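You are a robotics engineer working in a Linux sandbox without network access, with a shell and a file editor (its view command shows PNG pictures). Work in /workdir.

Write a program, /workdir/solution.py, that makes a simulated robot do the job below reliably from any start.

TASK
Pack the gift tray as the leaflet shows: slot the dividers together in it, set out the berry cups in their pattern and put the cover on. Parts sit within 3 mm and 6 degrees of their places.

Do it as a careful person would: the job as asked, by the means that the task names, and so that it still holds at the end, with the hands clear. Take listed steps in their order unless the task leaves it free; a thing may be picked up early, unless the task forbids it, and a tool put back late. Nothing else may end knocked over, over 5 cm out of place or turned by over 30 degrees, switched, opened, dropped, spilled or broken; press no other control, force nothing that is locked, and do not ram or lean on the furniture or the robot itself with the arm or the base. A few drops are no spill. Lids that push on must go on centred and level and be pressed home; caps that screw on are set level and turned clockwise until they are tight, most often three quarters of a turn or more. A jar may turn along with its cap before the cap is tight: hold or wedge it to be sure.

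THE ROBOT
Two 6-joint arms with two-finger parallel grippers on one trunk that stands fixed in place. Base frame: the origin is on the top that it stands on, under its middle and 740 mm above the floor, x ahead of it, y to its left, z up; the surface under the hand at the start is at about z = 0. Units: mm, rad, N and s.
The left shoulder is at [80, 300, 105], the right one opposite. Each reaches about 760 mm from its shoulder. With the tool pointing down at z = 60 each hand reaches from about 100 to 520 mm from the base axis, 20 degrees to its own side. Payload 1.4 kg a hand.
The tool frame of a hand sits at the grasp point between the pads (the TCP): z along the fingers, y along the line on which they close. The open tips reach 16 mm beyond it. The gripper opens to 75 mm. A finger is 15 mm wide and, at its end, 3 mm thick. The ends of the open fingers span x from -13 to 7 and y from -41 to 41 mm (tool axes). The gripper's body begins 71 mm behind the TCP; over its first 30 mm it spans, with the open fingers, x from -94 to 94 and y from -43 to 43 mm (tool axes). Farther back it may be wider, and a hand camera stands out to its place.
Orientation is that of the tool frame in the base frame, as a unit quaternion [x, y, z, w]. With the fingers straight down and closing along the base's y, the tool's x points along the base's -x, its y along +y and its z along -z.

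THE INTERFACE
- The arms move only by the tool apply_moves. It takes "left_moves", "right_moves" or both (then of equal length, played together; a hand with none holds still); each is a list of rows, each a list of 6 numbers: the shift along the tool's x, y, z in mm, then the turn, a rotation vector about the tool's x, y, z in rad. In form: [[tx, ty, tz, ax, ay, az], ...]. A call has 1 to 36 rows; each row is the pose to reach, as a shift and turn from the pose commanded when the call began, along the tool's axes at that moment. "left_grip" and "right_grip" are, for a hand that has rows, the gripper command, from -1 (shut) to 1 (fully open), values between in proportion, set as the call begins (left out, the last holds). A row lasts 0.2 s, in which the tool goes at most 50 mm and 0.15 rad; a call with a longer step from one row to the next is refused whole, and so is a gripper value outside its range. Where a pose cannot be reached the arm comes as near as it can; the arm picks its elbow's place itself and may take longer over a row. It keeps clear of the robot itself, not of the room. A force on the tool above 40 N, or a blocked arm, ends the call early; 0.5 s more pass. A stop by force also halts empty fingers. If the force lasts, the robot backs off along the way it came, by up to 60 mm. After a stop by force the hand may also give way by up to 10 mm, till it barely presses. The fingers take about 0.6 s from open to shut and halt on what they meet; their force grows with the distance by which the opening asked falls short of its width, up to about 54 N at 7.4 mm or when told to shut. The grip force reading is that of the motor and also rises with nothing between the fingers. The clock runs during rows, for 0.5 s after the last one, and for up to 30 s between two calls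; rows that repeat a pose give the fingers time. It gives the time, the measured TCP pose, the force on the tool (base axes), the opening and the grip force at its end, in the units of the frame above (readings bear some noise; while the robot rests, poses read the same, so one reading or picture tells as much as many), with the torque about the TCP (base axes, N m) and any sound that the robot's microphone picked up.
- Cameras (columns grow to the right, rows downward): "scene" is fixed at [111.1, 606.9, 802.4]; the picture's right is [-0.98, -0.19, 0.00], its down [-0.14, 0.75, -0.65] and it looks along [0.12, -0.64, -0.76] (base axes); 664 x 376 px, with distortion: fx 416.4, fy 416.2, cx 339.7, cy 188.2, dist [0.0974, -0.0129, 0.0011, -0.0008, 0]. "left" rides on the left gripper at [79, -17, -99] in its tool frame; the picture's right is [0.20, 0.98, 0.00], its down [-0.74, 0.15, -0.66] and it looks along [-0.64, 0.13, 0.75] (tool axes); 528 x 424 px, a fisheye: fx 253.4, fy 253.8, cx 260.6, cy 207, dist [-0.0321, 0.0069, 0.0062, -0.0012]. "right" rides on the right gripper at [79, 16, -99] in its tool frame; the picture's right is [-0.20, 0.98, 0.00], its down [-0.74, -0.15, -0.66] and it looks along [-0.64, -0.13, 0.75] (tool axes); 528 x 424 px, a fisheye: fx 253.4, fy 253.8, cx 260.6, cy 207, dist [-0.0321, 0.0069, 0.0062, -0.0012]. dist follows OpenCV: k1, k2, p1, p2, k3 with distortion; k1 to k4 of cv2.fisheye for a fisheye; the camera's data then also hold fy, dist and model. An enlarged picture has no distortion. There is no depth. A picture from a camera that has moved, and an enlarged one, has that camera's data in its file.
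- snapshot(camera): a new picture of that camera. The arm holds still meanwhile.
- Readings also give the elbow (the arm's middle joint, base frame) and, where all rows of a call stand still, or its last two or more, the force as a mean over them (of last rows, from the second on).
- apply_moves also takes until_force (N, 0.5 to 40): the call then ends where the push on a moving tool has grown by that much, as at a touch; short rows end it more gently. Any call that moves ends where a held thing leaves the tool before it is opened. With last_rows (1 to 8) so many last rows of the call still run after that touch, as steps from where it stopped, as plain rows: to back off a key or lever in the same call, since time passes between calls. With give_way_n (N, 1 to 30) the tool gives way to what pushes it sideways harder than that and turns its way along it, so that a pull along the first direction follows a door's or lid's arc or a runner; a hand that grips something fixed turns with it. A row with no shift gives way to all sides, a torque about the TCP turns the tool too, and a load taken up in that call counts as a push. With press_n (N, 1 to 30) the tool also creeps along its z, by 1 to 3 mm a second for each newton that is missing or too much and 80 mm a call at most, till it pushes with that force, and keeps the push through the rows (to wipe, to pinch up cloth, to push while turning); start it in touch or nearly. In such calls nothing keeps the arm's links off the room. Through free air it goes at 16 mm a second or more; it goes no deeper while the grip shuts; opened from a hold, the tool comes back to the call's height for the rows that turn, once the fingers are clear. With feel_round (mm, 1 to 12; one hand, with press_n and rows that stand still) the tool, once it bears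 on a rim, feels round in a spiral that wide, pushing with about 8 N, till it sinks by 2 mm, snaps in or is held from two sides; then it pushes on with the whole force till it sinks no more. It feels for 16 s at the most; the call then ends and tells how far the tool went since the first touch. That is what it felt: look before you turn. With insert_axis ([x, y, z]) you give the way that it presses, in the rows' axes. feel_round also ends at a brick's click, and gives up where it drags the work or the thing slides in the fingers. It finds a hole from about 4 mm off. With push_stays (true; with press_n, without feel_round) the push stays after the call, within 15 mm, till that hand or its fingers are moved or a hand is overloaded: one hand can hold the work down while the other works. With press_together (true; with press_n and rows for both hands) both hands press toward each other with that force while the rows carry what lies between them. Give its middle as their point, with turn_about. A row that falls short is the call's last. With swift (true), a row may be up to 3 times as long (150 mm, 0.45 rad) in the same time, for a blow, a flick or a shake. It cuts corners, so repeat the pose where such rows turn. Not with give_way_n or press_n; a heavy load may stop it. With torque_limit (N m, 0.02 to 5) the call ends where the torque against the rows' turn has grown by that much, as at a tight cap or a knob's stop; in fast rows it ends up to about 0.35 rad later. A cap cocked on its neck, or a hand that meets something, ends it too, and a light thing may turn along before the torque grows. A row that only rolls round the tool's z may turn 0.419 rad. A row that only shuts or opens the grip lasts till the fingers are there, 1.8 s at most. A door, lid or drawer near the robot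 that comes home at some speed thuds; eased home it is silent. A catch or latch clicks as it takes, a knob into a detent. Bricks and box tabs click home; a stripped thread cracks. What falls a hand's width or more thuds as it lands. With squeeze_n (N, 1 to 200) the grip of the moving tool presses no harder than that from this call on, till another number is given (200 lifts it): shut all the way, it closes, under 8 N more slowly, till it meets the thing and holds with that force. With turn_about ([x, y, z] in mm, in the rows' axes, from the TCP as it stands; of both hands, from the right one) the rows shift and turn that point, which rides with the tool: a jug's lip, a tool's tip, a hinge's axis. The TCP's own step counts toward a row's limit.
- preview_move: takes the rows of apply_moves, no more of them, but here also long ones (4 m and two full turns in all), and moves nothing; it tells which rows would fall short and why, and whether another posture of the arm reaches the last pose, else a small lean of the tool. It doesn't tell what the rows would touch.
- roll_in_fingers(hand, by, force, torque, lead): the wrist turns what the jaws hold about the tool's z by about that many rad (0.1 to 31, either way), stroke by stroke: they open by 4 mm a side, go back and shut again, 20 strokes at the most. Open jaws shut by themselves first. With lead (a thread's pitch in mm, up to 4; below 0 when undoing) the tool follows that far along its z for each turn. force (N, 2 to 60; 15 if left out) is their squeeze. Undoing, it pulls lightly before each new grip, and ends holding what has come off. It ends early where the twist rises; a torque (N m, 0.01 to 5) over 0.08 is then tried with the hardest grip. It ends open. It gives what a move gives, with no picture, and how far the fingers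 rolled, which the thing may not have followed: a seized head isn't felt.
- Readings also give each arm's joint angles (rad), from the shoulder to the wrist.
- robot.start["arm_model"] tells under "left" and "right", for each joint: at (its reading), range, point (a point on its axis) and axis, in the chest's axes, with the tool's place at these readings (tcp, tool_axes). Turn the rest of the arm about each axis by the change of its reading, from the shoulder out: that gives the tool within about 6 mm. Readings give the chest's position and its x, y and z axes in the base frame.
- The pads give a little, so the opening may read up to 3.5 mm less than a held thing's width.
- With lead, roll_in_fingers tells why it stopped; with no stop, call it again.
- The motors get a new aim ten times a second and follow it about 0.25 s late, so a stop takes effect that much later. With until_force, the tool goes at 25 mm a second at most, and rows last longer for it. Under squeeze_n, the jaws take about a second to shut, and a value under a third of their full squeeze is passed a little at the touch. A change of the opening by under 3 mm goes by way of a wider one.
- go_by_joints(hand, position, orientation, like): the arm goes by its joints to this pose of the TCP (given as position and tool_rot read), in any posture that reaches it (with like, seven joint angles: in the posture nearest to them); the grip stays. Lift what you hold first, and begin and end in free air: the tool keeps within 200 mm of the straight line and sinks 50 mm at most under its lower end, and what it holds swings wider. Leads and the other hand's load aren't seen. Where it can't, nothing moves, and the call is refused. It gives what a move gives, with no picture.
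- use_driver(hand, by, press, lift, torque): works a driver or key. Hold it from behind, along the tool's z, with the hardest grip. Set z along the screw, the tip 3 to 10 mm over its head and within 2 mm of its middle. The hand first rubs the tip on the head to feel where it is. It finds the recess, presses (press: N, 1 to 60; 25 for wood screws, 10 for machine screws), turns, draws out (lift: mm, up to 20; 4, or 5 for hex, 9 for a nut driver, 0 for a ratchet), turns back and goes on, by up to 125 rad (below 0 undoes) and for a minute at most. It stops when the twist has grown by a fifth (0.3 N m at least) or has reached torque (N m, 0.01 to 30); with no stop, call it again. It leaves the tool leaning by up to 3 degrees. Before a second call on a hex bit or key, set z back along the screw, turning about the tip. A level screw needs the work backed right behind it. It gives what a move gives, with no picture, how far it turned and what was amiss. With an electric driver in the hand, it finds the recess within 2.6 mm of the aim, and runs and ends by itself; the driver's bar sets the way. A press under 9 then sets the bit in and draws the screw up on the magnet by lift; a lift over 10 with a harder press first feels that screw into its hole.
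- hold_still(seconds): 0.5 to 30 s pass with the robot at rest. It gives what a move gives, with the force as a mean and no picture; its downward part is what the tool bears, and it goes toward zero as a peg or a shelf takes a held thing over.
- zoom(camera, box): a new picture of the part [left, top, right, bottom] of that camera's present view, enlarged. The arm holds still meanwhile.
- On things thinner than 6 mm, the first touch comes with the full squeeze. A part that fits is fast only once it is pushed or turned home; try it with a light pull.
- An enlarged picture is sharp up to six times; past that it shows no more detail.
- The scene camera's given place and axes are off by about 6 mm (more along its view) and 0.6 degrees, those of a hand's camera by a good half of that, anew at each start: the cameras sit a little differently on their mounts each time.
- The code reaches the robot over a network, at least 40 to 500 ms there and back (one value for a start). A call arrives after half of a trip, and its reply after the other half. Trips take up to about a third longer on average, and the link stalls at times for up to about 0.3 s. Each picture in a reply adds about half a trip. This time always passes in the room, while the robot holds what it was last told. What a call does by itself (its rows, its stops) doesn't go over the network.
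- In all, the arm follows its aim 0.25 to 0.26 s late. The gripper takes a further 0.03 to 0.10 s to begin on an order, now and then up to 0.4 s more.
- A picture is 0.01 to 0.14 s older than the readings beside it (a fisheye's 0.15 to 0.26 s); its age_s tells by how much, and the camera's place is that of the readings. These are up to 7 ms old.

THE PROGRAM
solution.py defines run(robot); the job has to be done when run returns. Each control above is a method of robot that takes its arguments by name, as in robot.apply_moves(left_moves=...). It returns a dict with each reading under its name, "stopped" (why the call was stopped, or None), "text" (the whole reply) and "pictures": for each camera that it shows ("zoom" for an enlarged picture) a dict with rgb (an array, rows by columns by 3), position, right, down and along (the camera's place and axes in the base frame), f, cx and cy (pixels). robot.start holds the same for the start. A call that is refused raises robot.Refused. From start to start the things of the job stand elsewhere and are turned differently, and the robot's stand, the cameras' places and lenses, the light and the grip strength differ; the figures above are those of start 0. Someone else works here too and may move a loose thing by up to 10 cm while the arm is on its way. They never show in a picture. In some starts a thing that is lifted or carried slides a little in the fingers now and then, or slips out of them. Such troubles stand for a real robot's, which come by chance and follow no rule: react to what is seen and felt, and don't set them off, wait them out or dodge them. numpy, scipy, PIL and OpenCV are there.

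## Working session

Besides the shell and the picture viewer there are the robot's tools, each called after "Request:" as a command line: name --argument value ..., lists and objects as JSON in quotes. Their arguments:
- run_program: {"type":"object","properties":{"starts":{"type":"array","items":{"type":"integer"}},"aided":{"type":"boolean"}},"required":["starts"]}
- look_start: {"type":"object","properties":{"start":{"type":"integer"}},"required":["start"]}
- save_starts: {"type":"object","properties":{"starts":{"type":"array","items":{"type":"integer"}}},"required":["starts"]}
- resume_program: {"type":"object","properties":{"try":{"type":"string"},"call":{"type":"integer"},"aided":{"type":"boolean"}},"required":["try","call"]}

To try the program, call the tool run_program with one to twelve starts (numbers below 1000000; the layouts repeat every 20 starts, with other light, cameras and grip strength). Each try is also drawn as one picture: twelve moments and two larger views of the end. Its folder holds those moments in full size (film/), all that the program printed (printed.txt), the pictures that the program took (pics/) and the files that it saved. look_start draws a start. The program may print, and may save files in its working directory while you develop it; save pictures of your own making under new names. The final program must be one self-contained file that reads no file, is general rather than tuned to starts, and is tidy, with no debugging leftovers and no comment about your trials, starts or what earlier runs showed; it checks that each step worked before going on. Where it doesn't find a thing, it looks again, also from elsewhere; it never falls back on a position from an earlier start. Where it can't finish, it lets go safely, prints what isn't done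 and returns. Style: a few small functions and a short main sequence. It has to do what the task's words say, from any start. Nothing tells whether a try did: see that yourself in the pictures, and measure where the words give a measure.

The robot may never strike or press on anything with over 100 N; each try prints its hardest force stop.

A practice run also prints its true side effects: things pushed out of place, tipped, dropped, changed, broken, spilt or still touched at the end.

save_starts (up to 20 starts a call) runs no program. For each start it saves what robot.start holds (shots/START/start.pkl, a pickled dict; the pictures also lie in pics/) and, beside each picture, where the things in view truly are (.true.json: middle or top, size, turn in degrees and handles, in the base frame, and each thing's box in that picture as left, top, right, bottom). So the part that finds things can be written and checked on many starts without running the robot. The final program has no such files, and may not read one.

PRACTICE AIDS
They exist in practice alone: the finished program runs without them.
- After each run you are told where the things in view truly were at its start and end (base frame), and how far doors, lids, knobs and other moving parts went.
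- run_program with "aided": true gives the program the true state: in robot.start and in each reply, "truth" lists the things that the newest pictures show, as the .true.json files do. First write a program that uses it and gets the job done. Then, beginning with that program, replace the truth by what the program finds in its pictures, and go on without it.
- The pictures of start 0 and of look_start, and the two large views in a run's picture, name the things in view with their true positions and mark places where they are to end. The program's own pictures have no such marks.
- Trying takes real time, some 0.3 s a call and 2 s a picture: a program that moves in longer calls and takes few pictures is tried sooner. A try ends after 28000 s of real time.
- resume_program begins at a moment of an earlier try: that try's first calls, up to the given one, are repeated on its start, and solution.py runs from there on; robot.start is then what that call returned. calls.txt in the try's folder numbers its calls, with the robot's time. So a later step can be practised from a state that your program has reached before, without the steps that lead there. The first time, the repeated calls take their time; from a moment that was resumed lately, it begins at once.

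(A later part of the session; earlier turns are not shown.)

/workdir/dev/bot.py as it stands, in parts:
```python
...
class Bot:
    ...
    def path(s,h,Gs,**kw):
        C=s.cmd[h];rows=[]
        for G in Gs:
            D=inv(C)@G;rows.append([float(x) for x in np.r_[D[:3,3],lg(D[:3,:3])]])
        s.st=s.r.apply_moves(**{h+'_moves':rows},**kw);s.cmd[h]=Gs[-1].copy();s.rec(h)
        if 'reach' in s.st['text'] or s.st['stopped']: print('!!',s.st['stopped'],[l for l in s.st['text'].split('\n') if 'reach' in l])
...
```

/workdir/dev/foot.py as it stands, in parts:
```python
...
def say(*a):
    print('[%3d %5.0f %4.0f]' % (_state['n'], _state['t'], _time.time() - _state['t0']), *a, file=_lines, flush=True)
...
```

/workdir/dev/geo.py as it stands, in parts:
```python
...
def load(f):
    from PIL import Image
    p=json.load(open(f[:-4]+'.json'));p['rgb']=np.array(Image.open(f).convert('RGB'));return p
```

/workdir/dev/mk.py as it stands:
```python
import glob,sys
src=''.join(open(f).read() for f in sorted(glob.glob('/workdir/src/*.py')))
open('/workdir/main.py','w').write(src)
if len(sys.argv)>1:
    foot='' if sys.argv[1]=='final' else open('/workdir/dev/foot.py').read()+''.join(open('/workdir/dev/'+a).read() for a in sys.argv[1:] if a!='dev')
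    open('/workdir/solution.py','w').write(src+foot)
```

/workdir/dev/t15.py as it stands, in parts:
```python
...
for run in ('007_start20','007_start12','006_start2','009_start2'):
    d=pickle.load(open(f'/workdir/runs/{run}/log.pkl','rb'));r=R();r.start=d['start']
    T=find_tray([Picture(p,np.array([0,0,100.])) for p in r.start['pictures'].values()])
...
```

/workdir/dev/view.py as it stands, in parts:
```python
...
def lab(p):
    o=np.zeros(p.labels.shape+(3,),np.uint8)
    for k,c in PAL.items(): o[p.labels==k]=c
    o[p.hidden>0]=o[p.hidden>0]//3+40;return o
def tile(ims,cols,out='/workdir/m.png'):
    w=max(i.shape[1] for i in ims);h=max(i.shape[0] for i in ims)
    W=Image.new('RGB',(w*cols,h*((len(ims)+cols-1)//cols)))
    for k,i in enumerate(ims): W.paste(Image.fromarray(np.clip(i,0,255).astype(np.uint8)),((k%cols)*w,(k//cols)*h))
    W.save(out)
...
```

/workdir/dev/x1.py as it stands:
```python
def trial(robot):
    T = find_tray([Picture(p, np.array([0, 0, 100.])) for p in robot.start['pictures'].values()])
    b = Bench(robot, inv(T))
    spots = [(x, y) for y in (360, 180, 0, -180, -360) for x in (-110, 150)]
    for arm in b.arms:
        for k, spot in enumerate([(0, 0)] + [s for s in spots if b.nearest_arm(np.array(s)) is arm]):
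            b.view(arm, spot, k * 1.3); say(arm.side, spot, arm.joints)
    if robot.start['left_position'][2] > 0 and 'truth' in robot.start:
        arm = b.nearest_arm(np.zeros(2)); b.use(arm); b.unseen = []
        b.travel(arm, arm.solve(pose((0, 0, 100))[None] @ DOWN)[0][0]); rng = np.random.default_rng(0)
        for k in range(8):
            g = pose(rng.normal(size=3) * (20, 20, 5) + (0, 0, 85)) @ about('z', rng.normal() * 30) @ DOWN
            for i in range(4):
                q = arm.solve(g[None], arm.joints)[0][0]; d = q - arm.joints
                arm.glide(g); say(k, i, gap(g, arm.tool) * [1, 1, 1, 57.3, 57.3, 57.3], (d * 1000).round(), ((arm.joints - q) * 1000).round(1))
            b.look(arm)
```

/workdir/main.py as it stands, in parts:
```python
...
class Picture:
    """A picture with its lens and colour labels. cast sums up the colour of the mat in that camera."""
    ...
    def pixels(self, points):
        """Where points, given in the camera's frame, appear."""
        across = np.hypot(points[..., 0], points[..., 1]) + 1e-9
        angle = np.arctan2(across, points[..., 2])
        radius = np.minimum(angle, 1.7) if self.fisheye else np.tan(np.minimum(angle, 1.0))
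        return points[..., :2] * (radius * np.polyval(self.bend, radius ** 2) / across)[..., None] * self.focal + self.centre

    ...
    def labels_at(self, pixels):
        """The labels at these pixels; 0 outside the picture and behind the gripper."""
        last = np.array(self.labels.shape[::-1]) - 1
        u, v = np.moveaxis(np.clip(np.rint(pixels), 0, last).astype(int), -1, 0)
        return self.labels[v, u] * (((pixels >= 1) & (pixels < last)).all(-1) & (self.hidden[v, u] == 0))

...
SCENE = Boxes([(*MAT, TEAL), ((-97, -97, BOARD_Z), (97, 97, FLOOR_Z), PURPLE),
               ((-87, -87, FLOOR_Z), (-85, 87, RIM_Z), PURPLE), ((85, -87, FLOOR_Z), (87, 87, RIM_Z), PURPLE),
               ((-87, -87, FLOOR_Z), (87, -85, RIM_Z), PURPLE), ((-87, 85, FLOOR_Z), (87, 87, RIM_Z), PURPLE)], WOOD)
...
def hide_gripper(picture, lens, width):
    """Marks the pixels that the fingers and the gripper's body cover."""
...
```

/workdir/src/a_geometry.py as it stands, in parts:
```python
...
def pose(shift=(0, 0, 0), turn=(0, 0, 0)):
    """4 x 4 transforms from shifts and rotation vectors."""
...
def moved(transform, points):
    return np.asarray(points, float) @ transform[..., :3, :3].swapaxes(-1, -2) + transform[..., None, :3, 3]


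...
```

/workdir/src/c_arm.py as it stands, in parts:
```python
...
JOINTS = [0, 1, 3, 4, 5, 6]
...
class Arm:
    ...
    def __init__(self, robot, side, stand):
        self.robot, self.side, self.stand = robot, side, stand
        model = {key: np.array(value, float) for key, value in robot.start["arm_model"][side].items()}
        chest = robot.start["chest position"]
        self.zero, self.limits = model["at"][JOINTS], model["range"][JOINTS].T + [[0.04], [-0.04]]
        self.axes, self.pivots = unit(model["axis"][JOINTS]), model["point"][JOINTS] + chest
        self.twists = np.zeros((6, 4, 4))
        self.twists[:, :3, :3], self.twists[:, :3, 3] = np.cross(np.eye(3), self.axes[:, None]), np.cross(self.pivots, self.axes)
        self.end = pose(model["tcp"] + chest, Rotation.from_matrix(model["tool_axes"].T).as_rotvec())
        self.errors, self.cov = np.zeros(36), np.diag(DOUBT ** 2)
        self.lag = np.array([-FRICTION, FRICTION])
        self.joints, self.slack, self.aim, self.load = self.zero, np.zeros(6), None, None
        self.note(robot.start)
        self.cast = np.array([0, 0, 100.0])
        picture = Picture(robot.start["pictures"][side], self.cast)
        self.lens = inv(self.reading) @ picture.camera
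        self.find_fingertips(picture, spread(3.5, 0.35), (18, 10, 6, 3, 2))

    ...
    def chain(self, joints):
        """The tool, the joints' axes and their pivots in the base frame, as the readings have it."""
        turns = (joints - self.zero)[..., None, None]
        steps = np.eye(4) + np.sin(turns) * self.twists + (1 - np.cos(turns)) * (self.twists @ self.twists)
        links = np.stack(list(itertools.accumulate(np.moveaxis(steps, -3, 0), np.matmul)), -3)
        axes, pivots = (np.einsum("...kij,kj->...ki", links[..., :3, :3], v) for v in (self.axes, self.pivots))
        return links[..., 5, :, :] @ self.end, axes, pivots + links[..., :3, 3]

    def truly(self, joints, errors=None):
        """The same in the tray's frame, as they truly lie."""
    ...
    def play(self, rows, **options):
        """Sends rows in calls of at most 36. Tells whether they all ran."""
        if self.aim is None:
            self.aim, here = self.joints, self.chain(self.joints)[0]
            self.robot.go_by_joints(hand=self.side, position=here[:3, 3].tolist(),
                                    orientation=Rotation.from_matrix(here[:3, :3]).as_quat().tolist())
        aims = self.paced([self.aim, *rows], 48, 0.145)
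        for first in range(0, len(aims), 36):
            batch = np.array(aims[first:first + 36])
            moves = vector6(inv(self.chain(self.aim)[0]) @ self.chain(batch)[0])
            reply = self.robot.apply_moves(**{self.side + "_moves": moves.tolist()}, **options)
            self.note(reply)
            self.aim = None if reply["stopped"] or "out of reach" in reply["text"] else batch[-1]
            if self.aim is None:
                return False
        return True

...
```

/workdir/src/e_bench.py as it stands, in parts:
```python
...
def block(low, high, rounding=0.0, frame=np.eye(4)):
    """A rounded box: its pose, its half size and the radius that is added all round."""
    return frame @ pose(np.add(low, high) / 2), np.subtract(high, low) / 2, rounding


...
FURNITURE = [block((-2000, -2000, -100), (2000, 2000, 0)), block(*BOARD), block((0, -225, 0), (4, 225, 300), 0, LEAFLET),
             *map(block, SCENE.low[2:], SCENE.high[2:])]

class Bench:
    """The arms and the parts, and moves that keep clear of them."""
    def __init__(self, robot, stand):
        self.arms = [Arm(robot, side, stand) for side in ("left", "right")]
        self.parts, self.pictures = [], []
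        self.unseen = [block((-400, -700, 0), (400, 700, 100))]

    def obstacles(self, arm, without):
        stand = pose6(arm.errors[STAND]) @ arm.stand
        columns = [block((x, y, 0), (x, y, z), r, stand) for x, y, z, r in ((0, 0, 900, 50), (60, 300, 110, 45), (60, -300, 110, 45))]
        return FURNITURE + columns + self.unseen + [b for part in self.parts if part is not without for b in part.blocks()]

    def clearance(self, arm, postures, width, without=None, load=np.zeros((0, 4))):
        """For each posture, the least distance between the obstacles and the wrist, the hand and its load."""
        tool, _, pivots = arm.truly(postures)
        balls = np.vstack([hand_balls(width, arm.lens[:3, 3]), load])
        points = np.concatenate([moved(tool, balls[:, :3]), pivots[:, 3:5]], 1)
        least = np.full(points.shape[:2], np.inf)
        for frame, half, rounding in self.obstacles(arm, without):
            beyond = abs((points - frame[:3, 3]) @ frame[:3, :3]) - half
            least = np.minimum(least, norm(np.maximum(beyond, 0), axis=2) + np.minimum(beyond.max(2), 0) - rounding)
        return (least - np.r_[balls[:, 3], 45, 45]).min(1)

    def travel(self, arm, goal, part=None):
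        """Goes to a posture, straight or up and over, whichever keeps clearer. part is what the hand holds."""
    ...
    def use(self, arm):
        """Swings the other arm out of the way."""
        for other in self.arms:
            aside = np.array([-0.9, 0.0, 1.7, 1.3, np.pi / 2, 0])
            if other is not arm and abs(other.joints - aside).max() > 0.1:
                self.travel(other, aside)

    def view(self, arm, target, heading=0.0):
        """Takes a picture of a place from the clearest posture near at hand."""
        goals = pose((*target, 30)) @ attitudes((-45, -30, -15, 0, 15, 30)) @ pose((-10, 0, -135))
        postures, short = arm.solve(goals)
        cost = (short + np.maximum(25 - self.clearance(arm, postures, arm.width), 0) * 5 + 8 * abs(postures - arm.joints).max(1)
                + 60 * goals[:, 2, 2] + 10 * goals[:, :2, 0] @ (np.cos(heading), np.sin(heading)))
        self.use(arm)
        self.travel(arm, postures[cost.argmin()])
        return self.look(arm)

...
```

View /workdir/runs/011_start8/film.png

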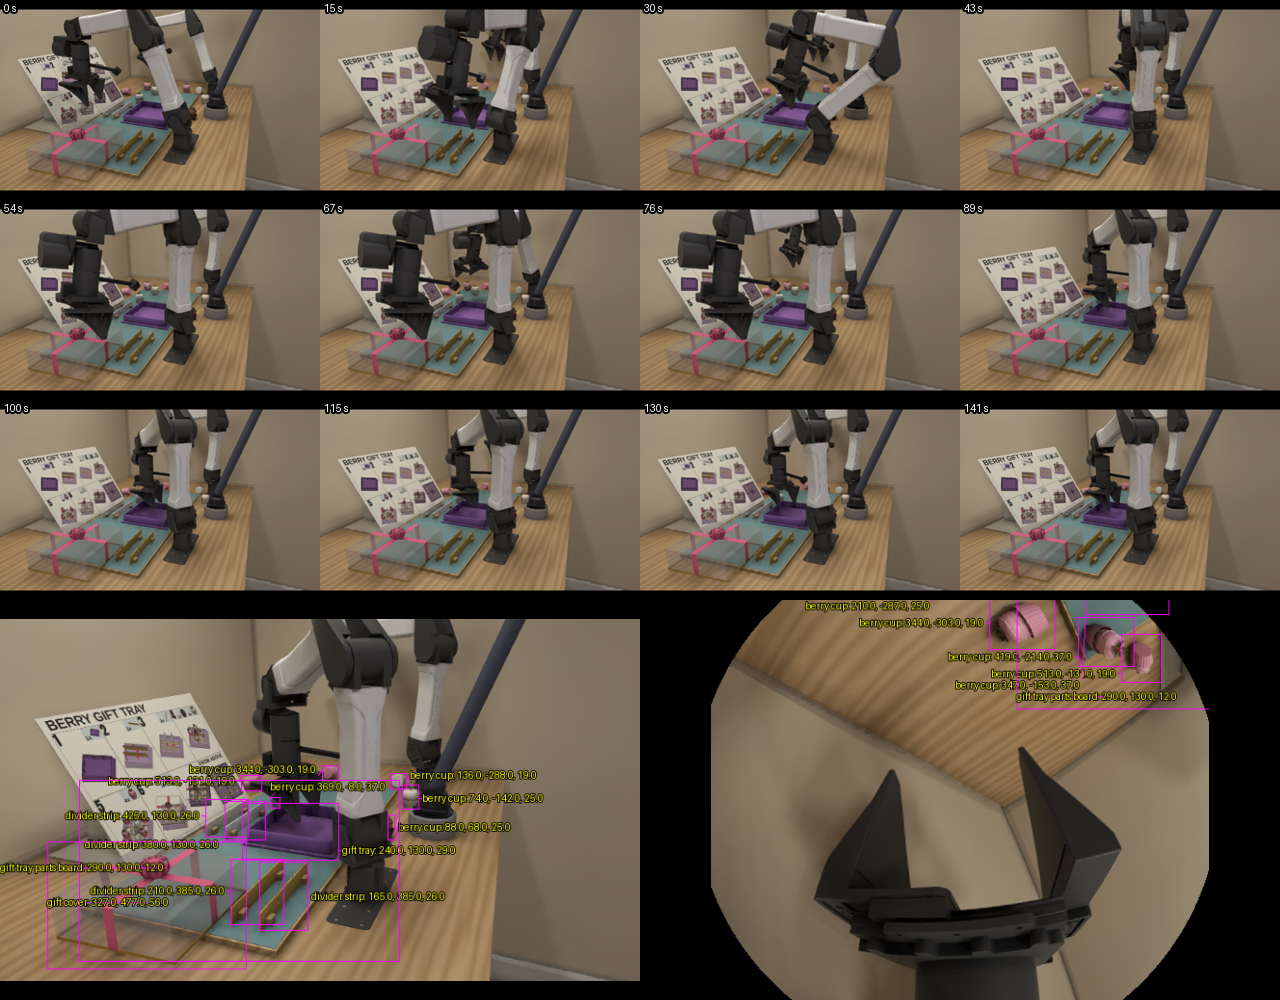

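```bash
cd /workdir/dev; cat >> view.py <<'E'
def rawpic(f):
    p=json.load(open(f[:-4]+'.json'));p['rgb']=np.array(Image.open(f).convert('RGB'));return p
def looks(run,ns=None):
    run=run if '/' in run else '/workdir/runs/'+run
    out=[]
    for e in pickle.load(open(run+'/log.pkl','rb'))['log']:
        if e['kind']=='look' and (ns is None or e['n'] in ns):
            p=Picture(rawpic('%s/pics/%03d_%s.png'%(run,e['n'],e['side'])),e['cast'].copy());hide_gripper(p,e['lens'],e['width'])
            p.camera=e['camera'];p.e=e;p.n=e['n'];p.share=e['share'];out.append(p)
    return out
def mosaic(P,z=0,xr=(500,-400),yr=(900,-800),res=2):
    x,y=np.meshgrid(np.arange(xr[0],xr[1],-res),np.arange(yr[0],yr[1],-res),indexing='ij');X=np.stack([x,y,x*0+z],-1);S=0;W=1e-12
    for p in P:
        uv=p.pixels(moved(inv(p.camera),X.reshape(-1,3))).reshape(*x.shape,2).astype(np.float32)
        w=(p.labels_at(uv)>0)*(200/norm(X-p.camera[:3,3],axis=-1))**10
        S=S+cv2.remap(p.rgb,uv,None,cv2.INTER_LINEAR)*w[...,None];W=W+w[...,None]
    o=np.ascontiguousarray(np.clip(S/W*1.3,0,255).astype(np.uint8))
    for v in range(-800,901,100):
        c=int((yr[0]-v)/res);cv2.line(o,(c,0),(c,8),(255,0,0));cv2.putText(o,str(v),(c-14,20),0,.35,(255,0,0))
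        c=int((xr[0]-v)/res);cv2.line(o,(0,c),(8,c),(255,0,0));cv2.putText(o,str(v),(10,c+4),0,.35,(255,0,0))
    return o
E
python -c "
from view import *
tile([mosaic(looks(r)) for r in ('011_start8','011_start3')],2)
for e in pickle.load(open('/workdir/runs/011_start8/log.pkl','rb'))['log']:
    if e['kind']=='call' and e['r']['stopped']: print(e['r']['right_position'],e['r']['right_joint angles'],e['r']['right_force'])
"
```

```text
Traceback (most recent call last):
  File "<string>", line 3, in <module>
    tile([mosaic(looks(r)) for r in ('011_start8','011_start3')],2)
                 ~~~~~^^^
  File "/workdir/dev/view.py", line 30, in looks
    p=Picture(rawpic('%s/pics/%03d_%s.png'%(run,e['n'],e['side'])),e['cast'].copy());hide_gripper(p,e['lens'],e['width'])
              ~~~~~~^^^^^^^^^^^^^^^^^^^^^^^^^^^^^^^^^^^^^^^^^^^^^^
  File "/workdir/dev/view.py", line 24, in rawpic
    p=json.load(open(f[:-4]+'.json'));p['rgb']=np.array(Image.open(f).convert('RGB'));return p
                ~~~~^^^^^^^^^^^^^^^^
FileNotFoundError: [Errno 2] No such file or directory: '/workdir/runs/011_start8/pics/005_left.json'
```

View /workdir/m.png

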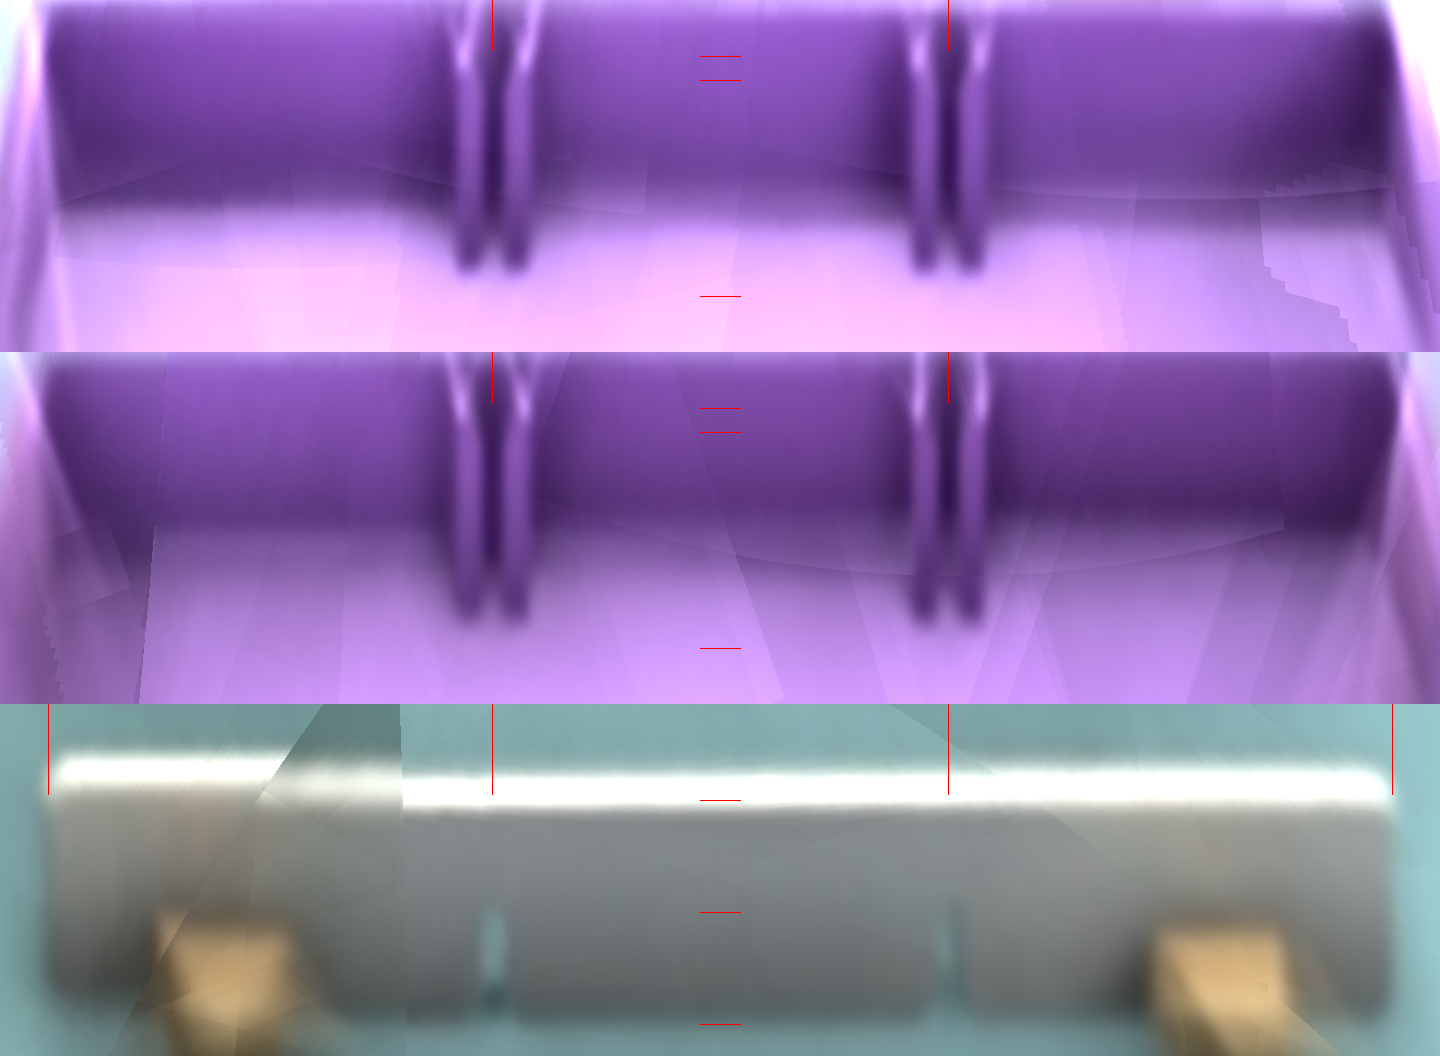

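```bash
cd /workdir; ls runs/011_start8/pics | grep png | tr '\n' ' '; head -12 runs/011_start8/calls.txt | cut -c1-150; grep look runs/011_start8/log.txt | cut -c1-5 | tr '\n' ' '
```

```text
000_left.png 000_right.png 000_scene.png 006_left.png 011_left.png 016_left.png 021_left.png 026_left.png 031_left.png 036_left.png 042_right.png 044_right.png 047_right.png 049_right.png 052_right.png 061_left.png 067_left.png 073_left.png 079_left.png 085_left.png 091_left.png 097_left.png 103_left.png 1 1.2 s go_by_joints
2 3.9 s apply_moves
3 4.8 s go_by_joints
4 8.4 s apply_moves
5 8.5 s snapshot
6 9.8 s go_by_joints
7 11.0 s apply_moves
8 15.0 s apply_moves
9 15.2 s snapshot
10 16.4 s go_by_joints
11 18.0 s apply_moves
12 21.6 s apply_moves
[  5  [  9  [ 13  [ 17  [ 21  [ 25  [ 29  [ 33  [ 35  [ 37  [ 39  [ 41  [ 48  [ 53  [ 58  [ 63  [ 68  [ 73  [ 78  [ 83  
```

```bash
cd /workdir/dev; python - <<'E'
s=open('view.py').read()
s=s.replace("""    for e in pickle.load(open(run+'/log.pkl','rb'))['log']:
        if e['kind']=='look' and (ns is None or e['n'] in ns):
            p=Picture(rawpic('%s/pics/%03d_%s.png'%(run,e['n'],e['side'])),e['cast'].copy())""","""    L=pickle.load(open(run+'/log.pkl','rb'))['log'];F=sorted((f for f in glob.glob(run+'/pics/*.png') if '/000_' not in f),key=lambda f:int(os.path.basename(f).split('_')[0]))
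    N=[e['n'] for e in L if e['kind']=='call' and e['name'] in ('snapshot','zoom')];F=dict(zip(N,F[len(F)-len(N):]))
    for e in L:
        if e['kind']=='look' and (ns is None or e['n'] in ns):
            p=Picture(rawpic(F[e['n']]),e['cast'].copy())""")
open('view.py','w').write(s)
E
python -c "
from view import *
tile([mosaic(looks(r)) for r in ('011_start8','011_start3')],2)
for e in pickle.load(open('/workdir/runs/011_start8/log.pkl','rb'))['log']:
    if e['kind']=='call' and e['r']['stopped']: print(e['r']['right_position'],e['r']['right_joint angles'],e['r']['right_force'])
"
```

```text
[329.1, -412.0, 162.3] [-0.487, 0.127, 0.0, 1.536, 1.351, 1.381, -0.096] [0.7, 0.3, 0.0]
[319.6, -410.5, 162.0] [-0.497, 0.089, 0.0, 1.58, 1.342, 1.382, -0.091] [-1.0, 1.4, -1.7]
[307.4, -410.2, 159.8] [-0.522, 0.03, 0.0, 1.653, 1.312, 1.381, -0.075] [1.4, -1.1, 0.1]
[302.2, -409.6, 159.3] [-0.529, 0.012, 0.0, 1.672, 1.312, 1.384, -0.066] [1.9, 0.1, 1.0]
[299.3, -407.9, 159.4] [-0.536, 0.002, 0.0, 1.682, 1.316, 1.377, -0.054] [-0.3, 1.8, -0.5]
[295.5, -408.1, 158.7] [-0.539, -0.003, 0.0, 1.689, 1.321, 1.386, -0.049] [0.9, 1.1, 0.0]
[292.7, -406.4, 158.5] [-0.541, -0.005, 0.0, 1.693, 1.332, 1.384, -0.044] [0.2, 1.8, 0.0]
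[311.5, -409.9, 165.9] [-0.531, 0.0, 0.0, 1.66, 1.285, 1.351, -0.082] [1.4, -0.4, 0.0]
```

View /workdir/m.png

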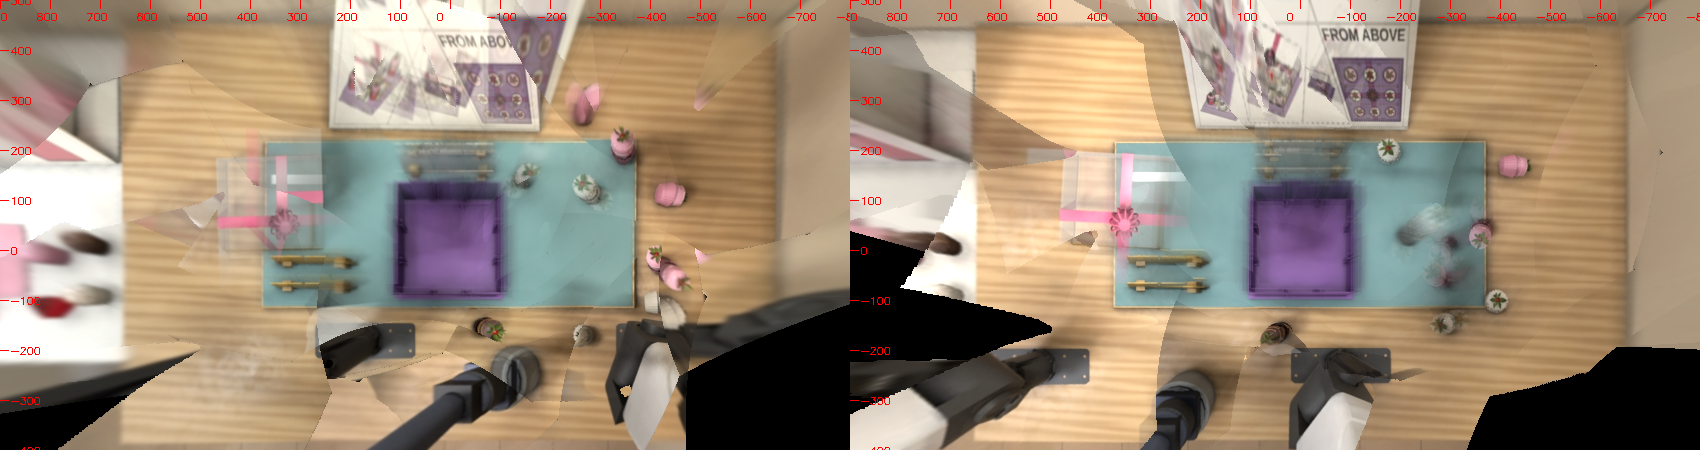

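```bash
cd /workdir
python - <<'E'
s=open('src/c_arm.py').read()
s=s.replace("""            self.aim = None if reply["stopped"] or "out of reach" in reply["text"] else batch[-1]
            if self.aim is None:
                return False
""","""            self.aim = batch[-1]
            if reply["stopped"] or "out of reach" in reply["text"]:
                self.aim = self.partner.aim = None
                return False
""").replace("self.joints, self.slack, self.aim, self.load = self.zero, np.zeros(6), None, None","self.joints, self.slack, self.aim, self.partner = self.zero, np.zeros(6), None, None")
open('src/c_arm.py','w').write(s)
s=open('src/e_bench.py').read()
s=s.replace("""             *map(block, SCENE.low[2:], SCENE.high[2:])]""","""             block((-900, -900, 0), (900, -640, 900)), block((430, -900, 0), (900, 900, 900)), *map(block, SCENE.low[2:], SCENE.high[2:])]""")
s=s.replace("""        self.parts, self.pictures = [], []
""","""        self.arms[0].partner, self.arms[1].partner = self.arms[::-1]
        self.parts, self.pictures = [], []
""")
s=s.replace("""pivots[:, 3:5]], 1)""","""pivots[:, 2:5]], 1)""").replace("np.r_[balls[:, 3], 45, 45]","np.r_[balls[:, 3], 60, 55, 55]")
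a=s.index('        for other in self.arms:');b=s.index('    def view(')
s=s[:a]+'''        other = arm.partner
        aside = np.array([(yaw, -0.3, 1.9, 1.35, np.pi / 2, 0) for yaw in (-0.9, -0.6, -0.3, 0)])
        if abs(aside - other.joints).max(1).min() > 0.1:
            self.travel(other, aside[np.minimum(self.clearance(other, aside, other.width, only=FURNITURE), 70).argmax()])

'''+s[b:]
s=s.replace("without=None, load=np.zeros((0, 4))):","without=None, load=np.zeros((0, 4)), only=None):").replace("in self.obstacles(arm, without):","in only or self.obstacles(arm, without):")
open('src/e_bench.py','w').write(s)
E
cd dev; python mk.py; cat > t16.py <<'E'
from view import *
class R: pass
d=pickle.load(open('/workdir/runs/011_start8/log.pkl','rb'));r=R();r.start=d['start'];r.start['pictures']={h:rawpic(f'/workdir/runs/011_start8/pics/000_{h}.png') for h in ('left','right')}
P=looks('011_start8');e=[p.e for p in P if p.e['side']=='right'][-1];b=Bench(r,e['stand']);a=b.arms[1];a.errors=e['errors']
Q=np.array([np.array(e['r']['right_joint angles'])[JOINTS] for e in d['log'] if e['kind']=='call' and e['r']['stopped']])
print(b.clearance(a,Q,75,only=FURNITURE));print(a.truly(Q)[2][:2])
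aside = np.array([(yaw, -0.3, 1.9, 1.35, np.pi / 2, 0) for yaw in (-0.9, -0.6, -0.3, 0)]);print(b.clearance(a,aside,75,only=FURNITURE),a.chain(aside)[0][:,:3,3])
def crop(p,X,half=45,n=200):
    c=moved(inv(p.camera),[X])[0];uv=p.pixels(c);r=half/norm(c)*253
    M=np.array([[2*r/n,0,uv[0]-r],[0,2*r/n,uv[1]-r]])
    return [cv2.warpAffine(i,M,(n,n),flags=f|cv2.WARP_INVERSE_MAP) for i,f in ((np.clip(p.rgb*1.3,0,255),cv2.INTER_CUBIC),(lab(p),cv2.INTER_NEAREST))]
ims=[]
for P,Xs in ((P,[(-152,-62,22),(-166,-272,22),(104,-433,19)]),(looks('011_start3'),[(-160,39,22),(23,-200,34),(15,-293,34)])):
  for X in Xs:
    V=sorted([p for p in P if p.labels_at(p.pixels(moved(inv(p.camera),np.array(X)+20*np.r_[np.eye(3),-np.eye(3)]))).all()],key=lambda p:norm(p.camera[:3,3]-X))[:4]
    for p in (V*4)[:4]: ims+=crop(p,X,n=170)
tile(ims,8)
E
python t16.py
```

```text
[-16.71 -15.25 -15.76 -15.33 -15.81 -15.76 -15.62 -15.49]
[[[-202.   -431.48   61.17]
  [-184.67 -440.97  102.19]
  [-153.57 -459.11  363.76]
  [  65.74 -576.86  404.48]
  [ 112.72 -601.71  339.62]
  [  88.   -580.4   297.97]]

 [[-202.   -431.48   61.17]
  [-184.76 -441.15  102.18]
  [-162.67 -454.78  364.94]
  [  55.66 -574.82  404.26]
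  [ 102.58 -600.25  339.58]
  [  78.18 -578.78  297.81]]]
[-46.19   2.71  68.23 141.33] [[ 178.86 -449.86  165.88]
 [ 217.81 -408.05  165.88]
 [ 242.66 -356.59  165.88]
 [ 251.2  -300.08  165.88]]
```

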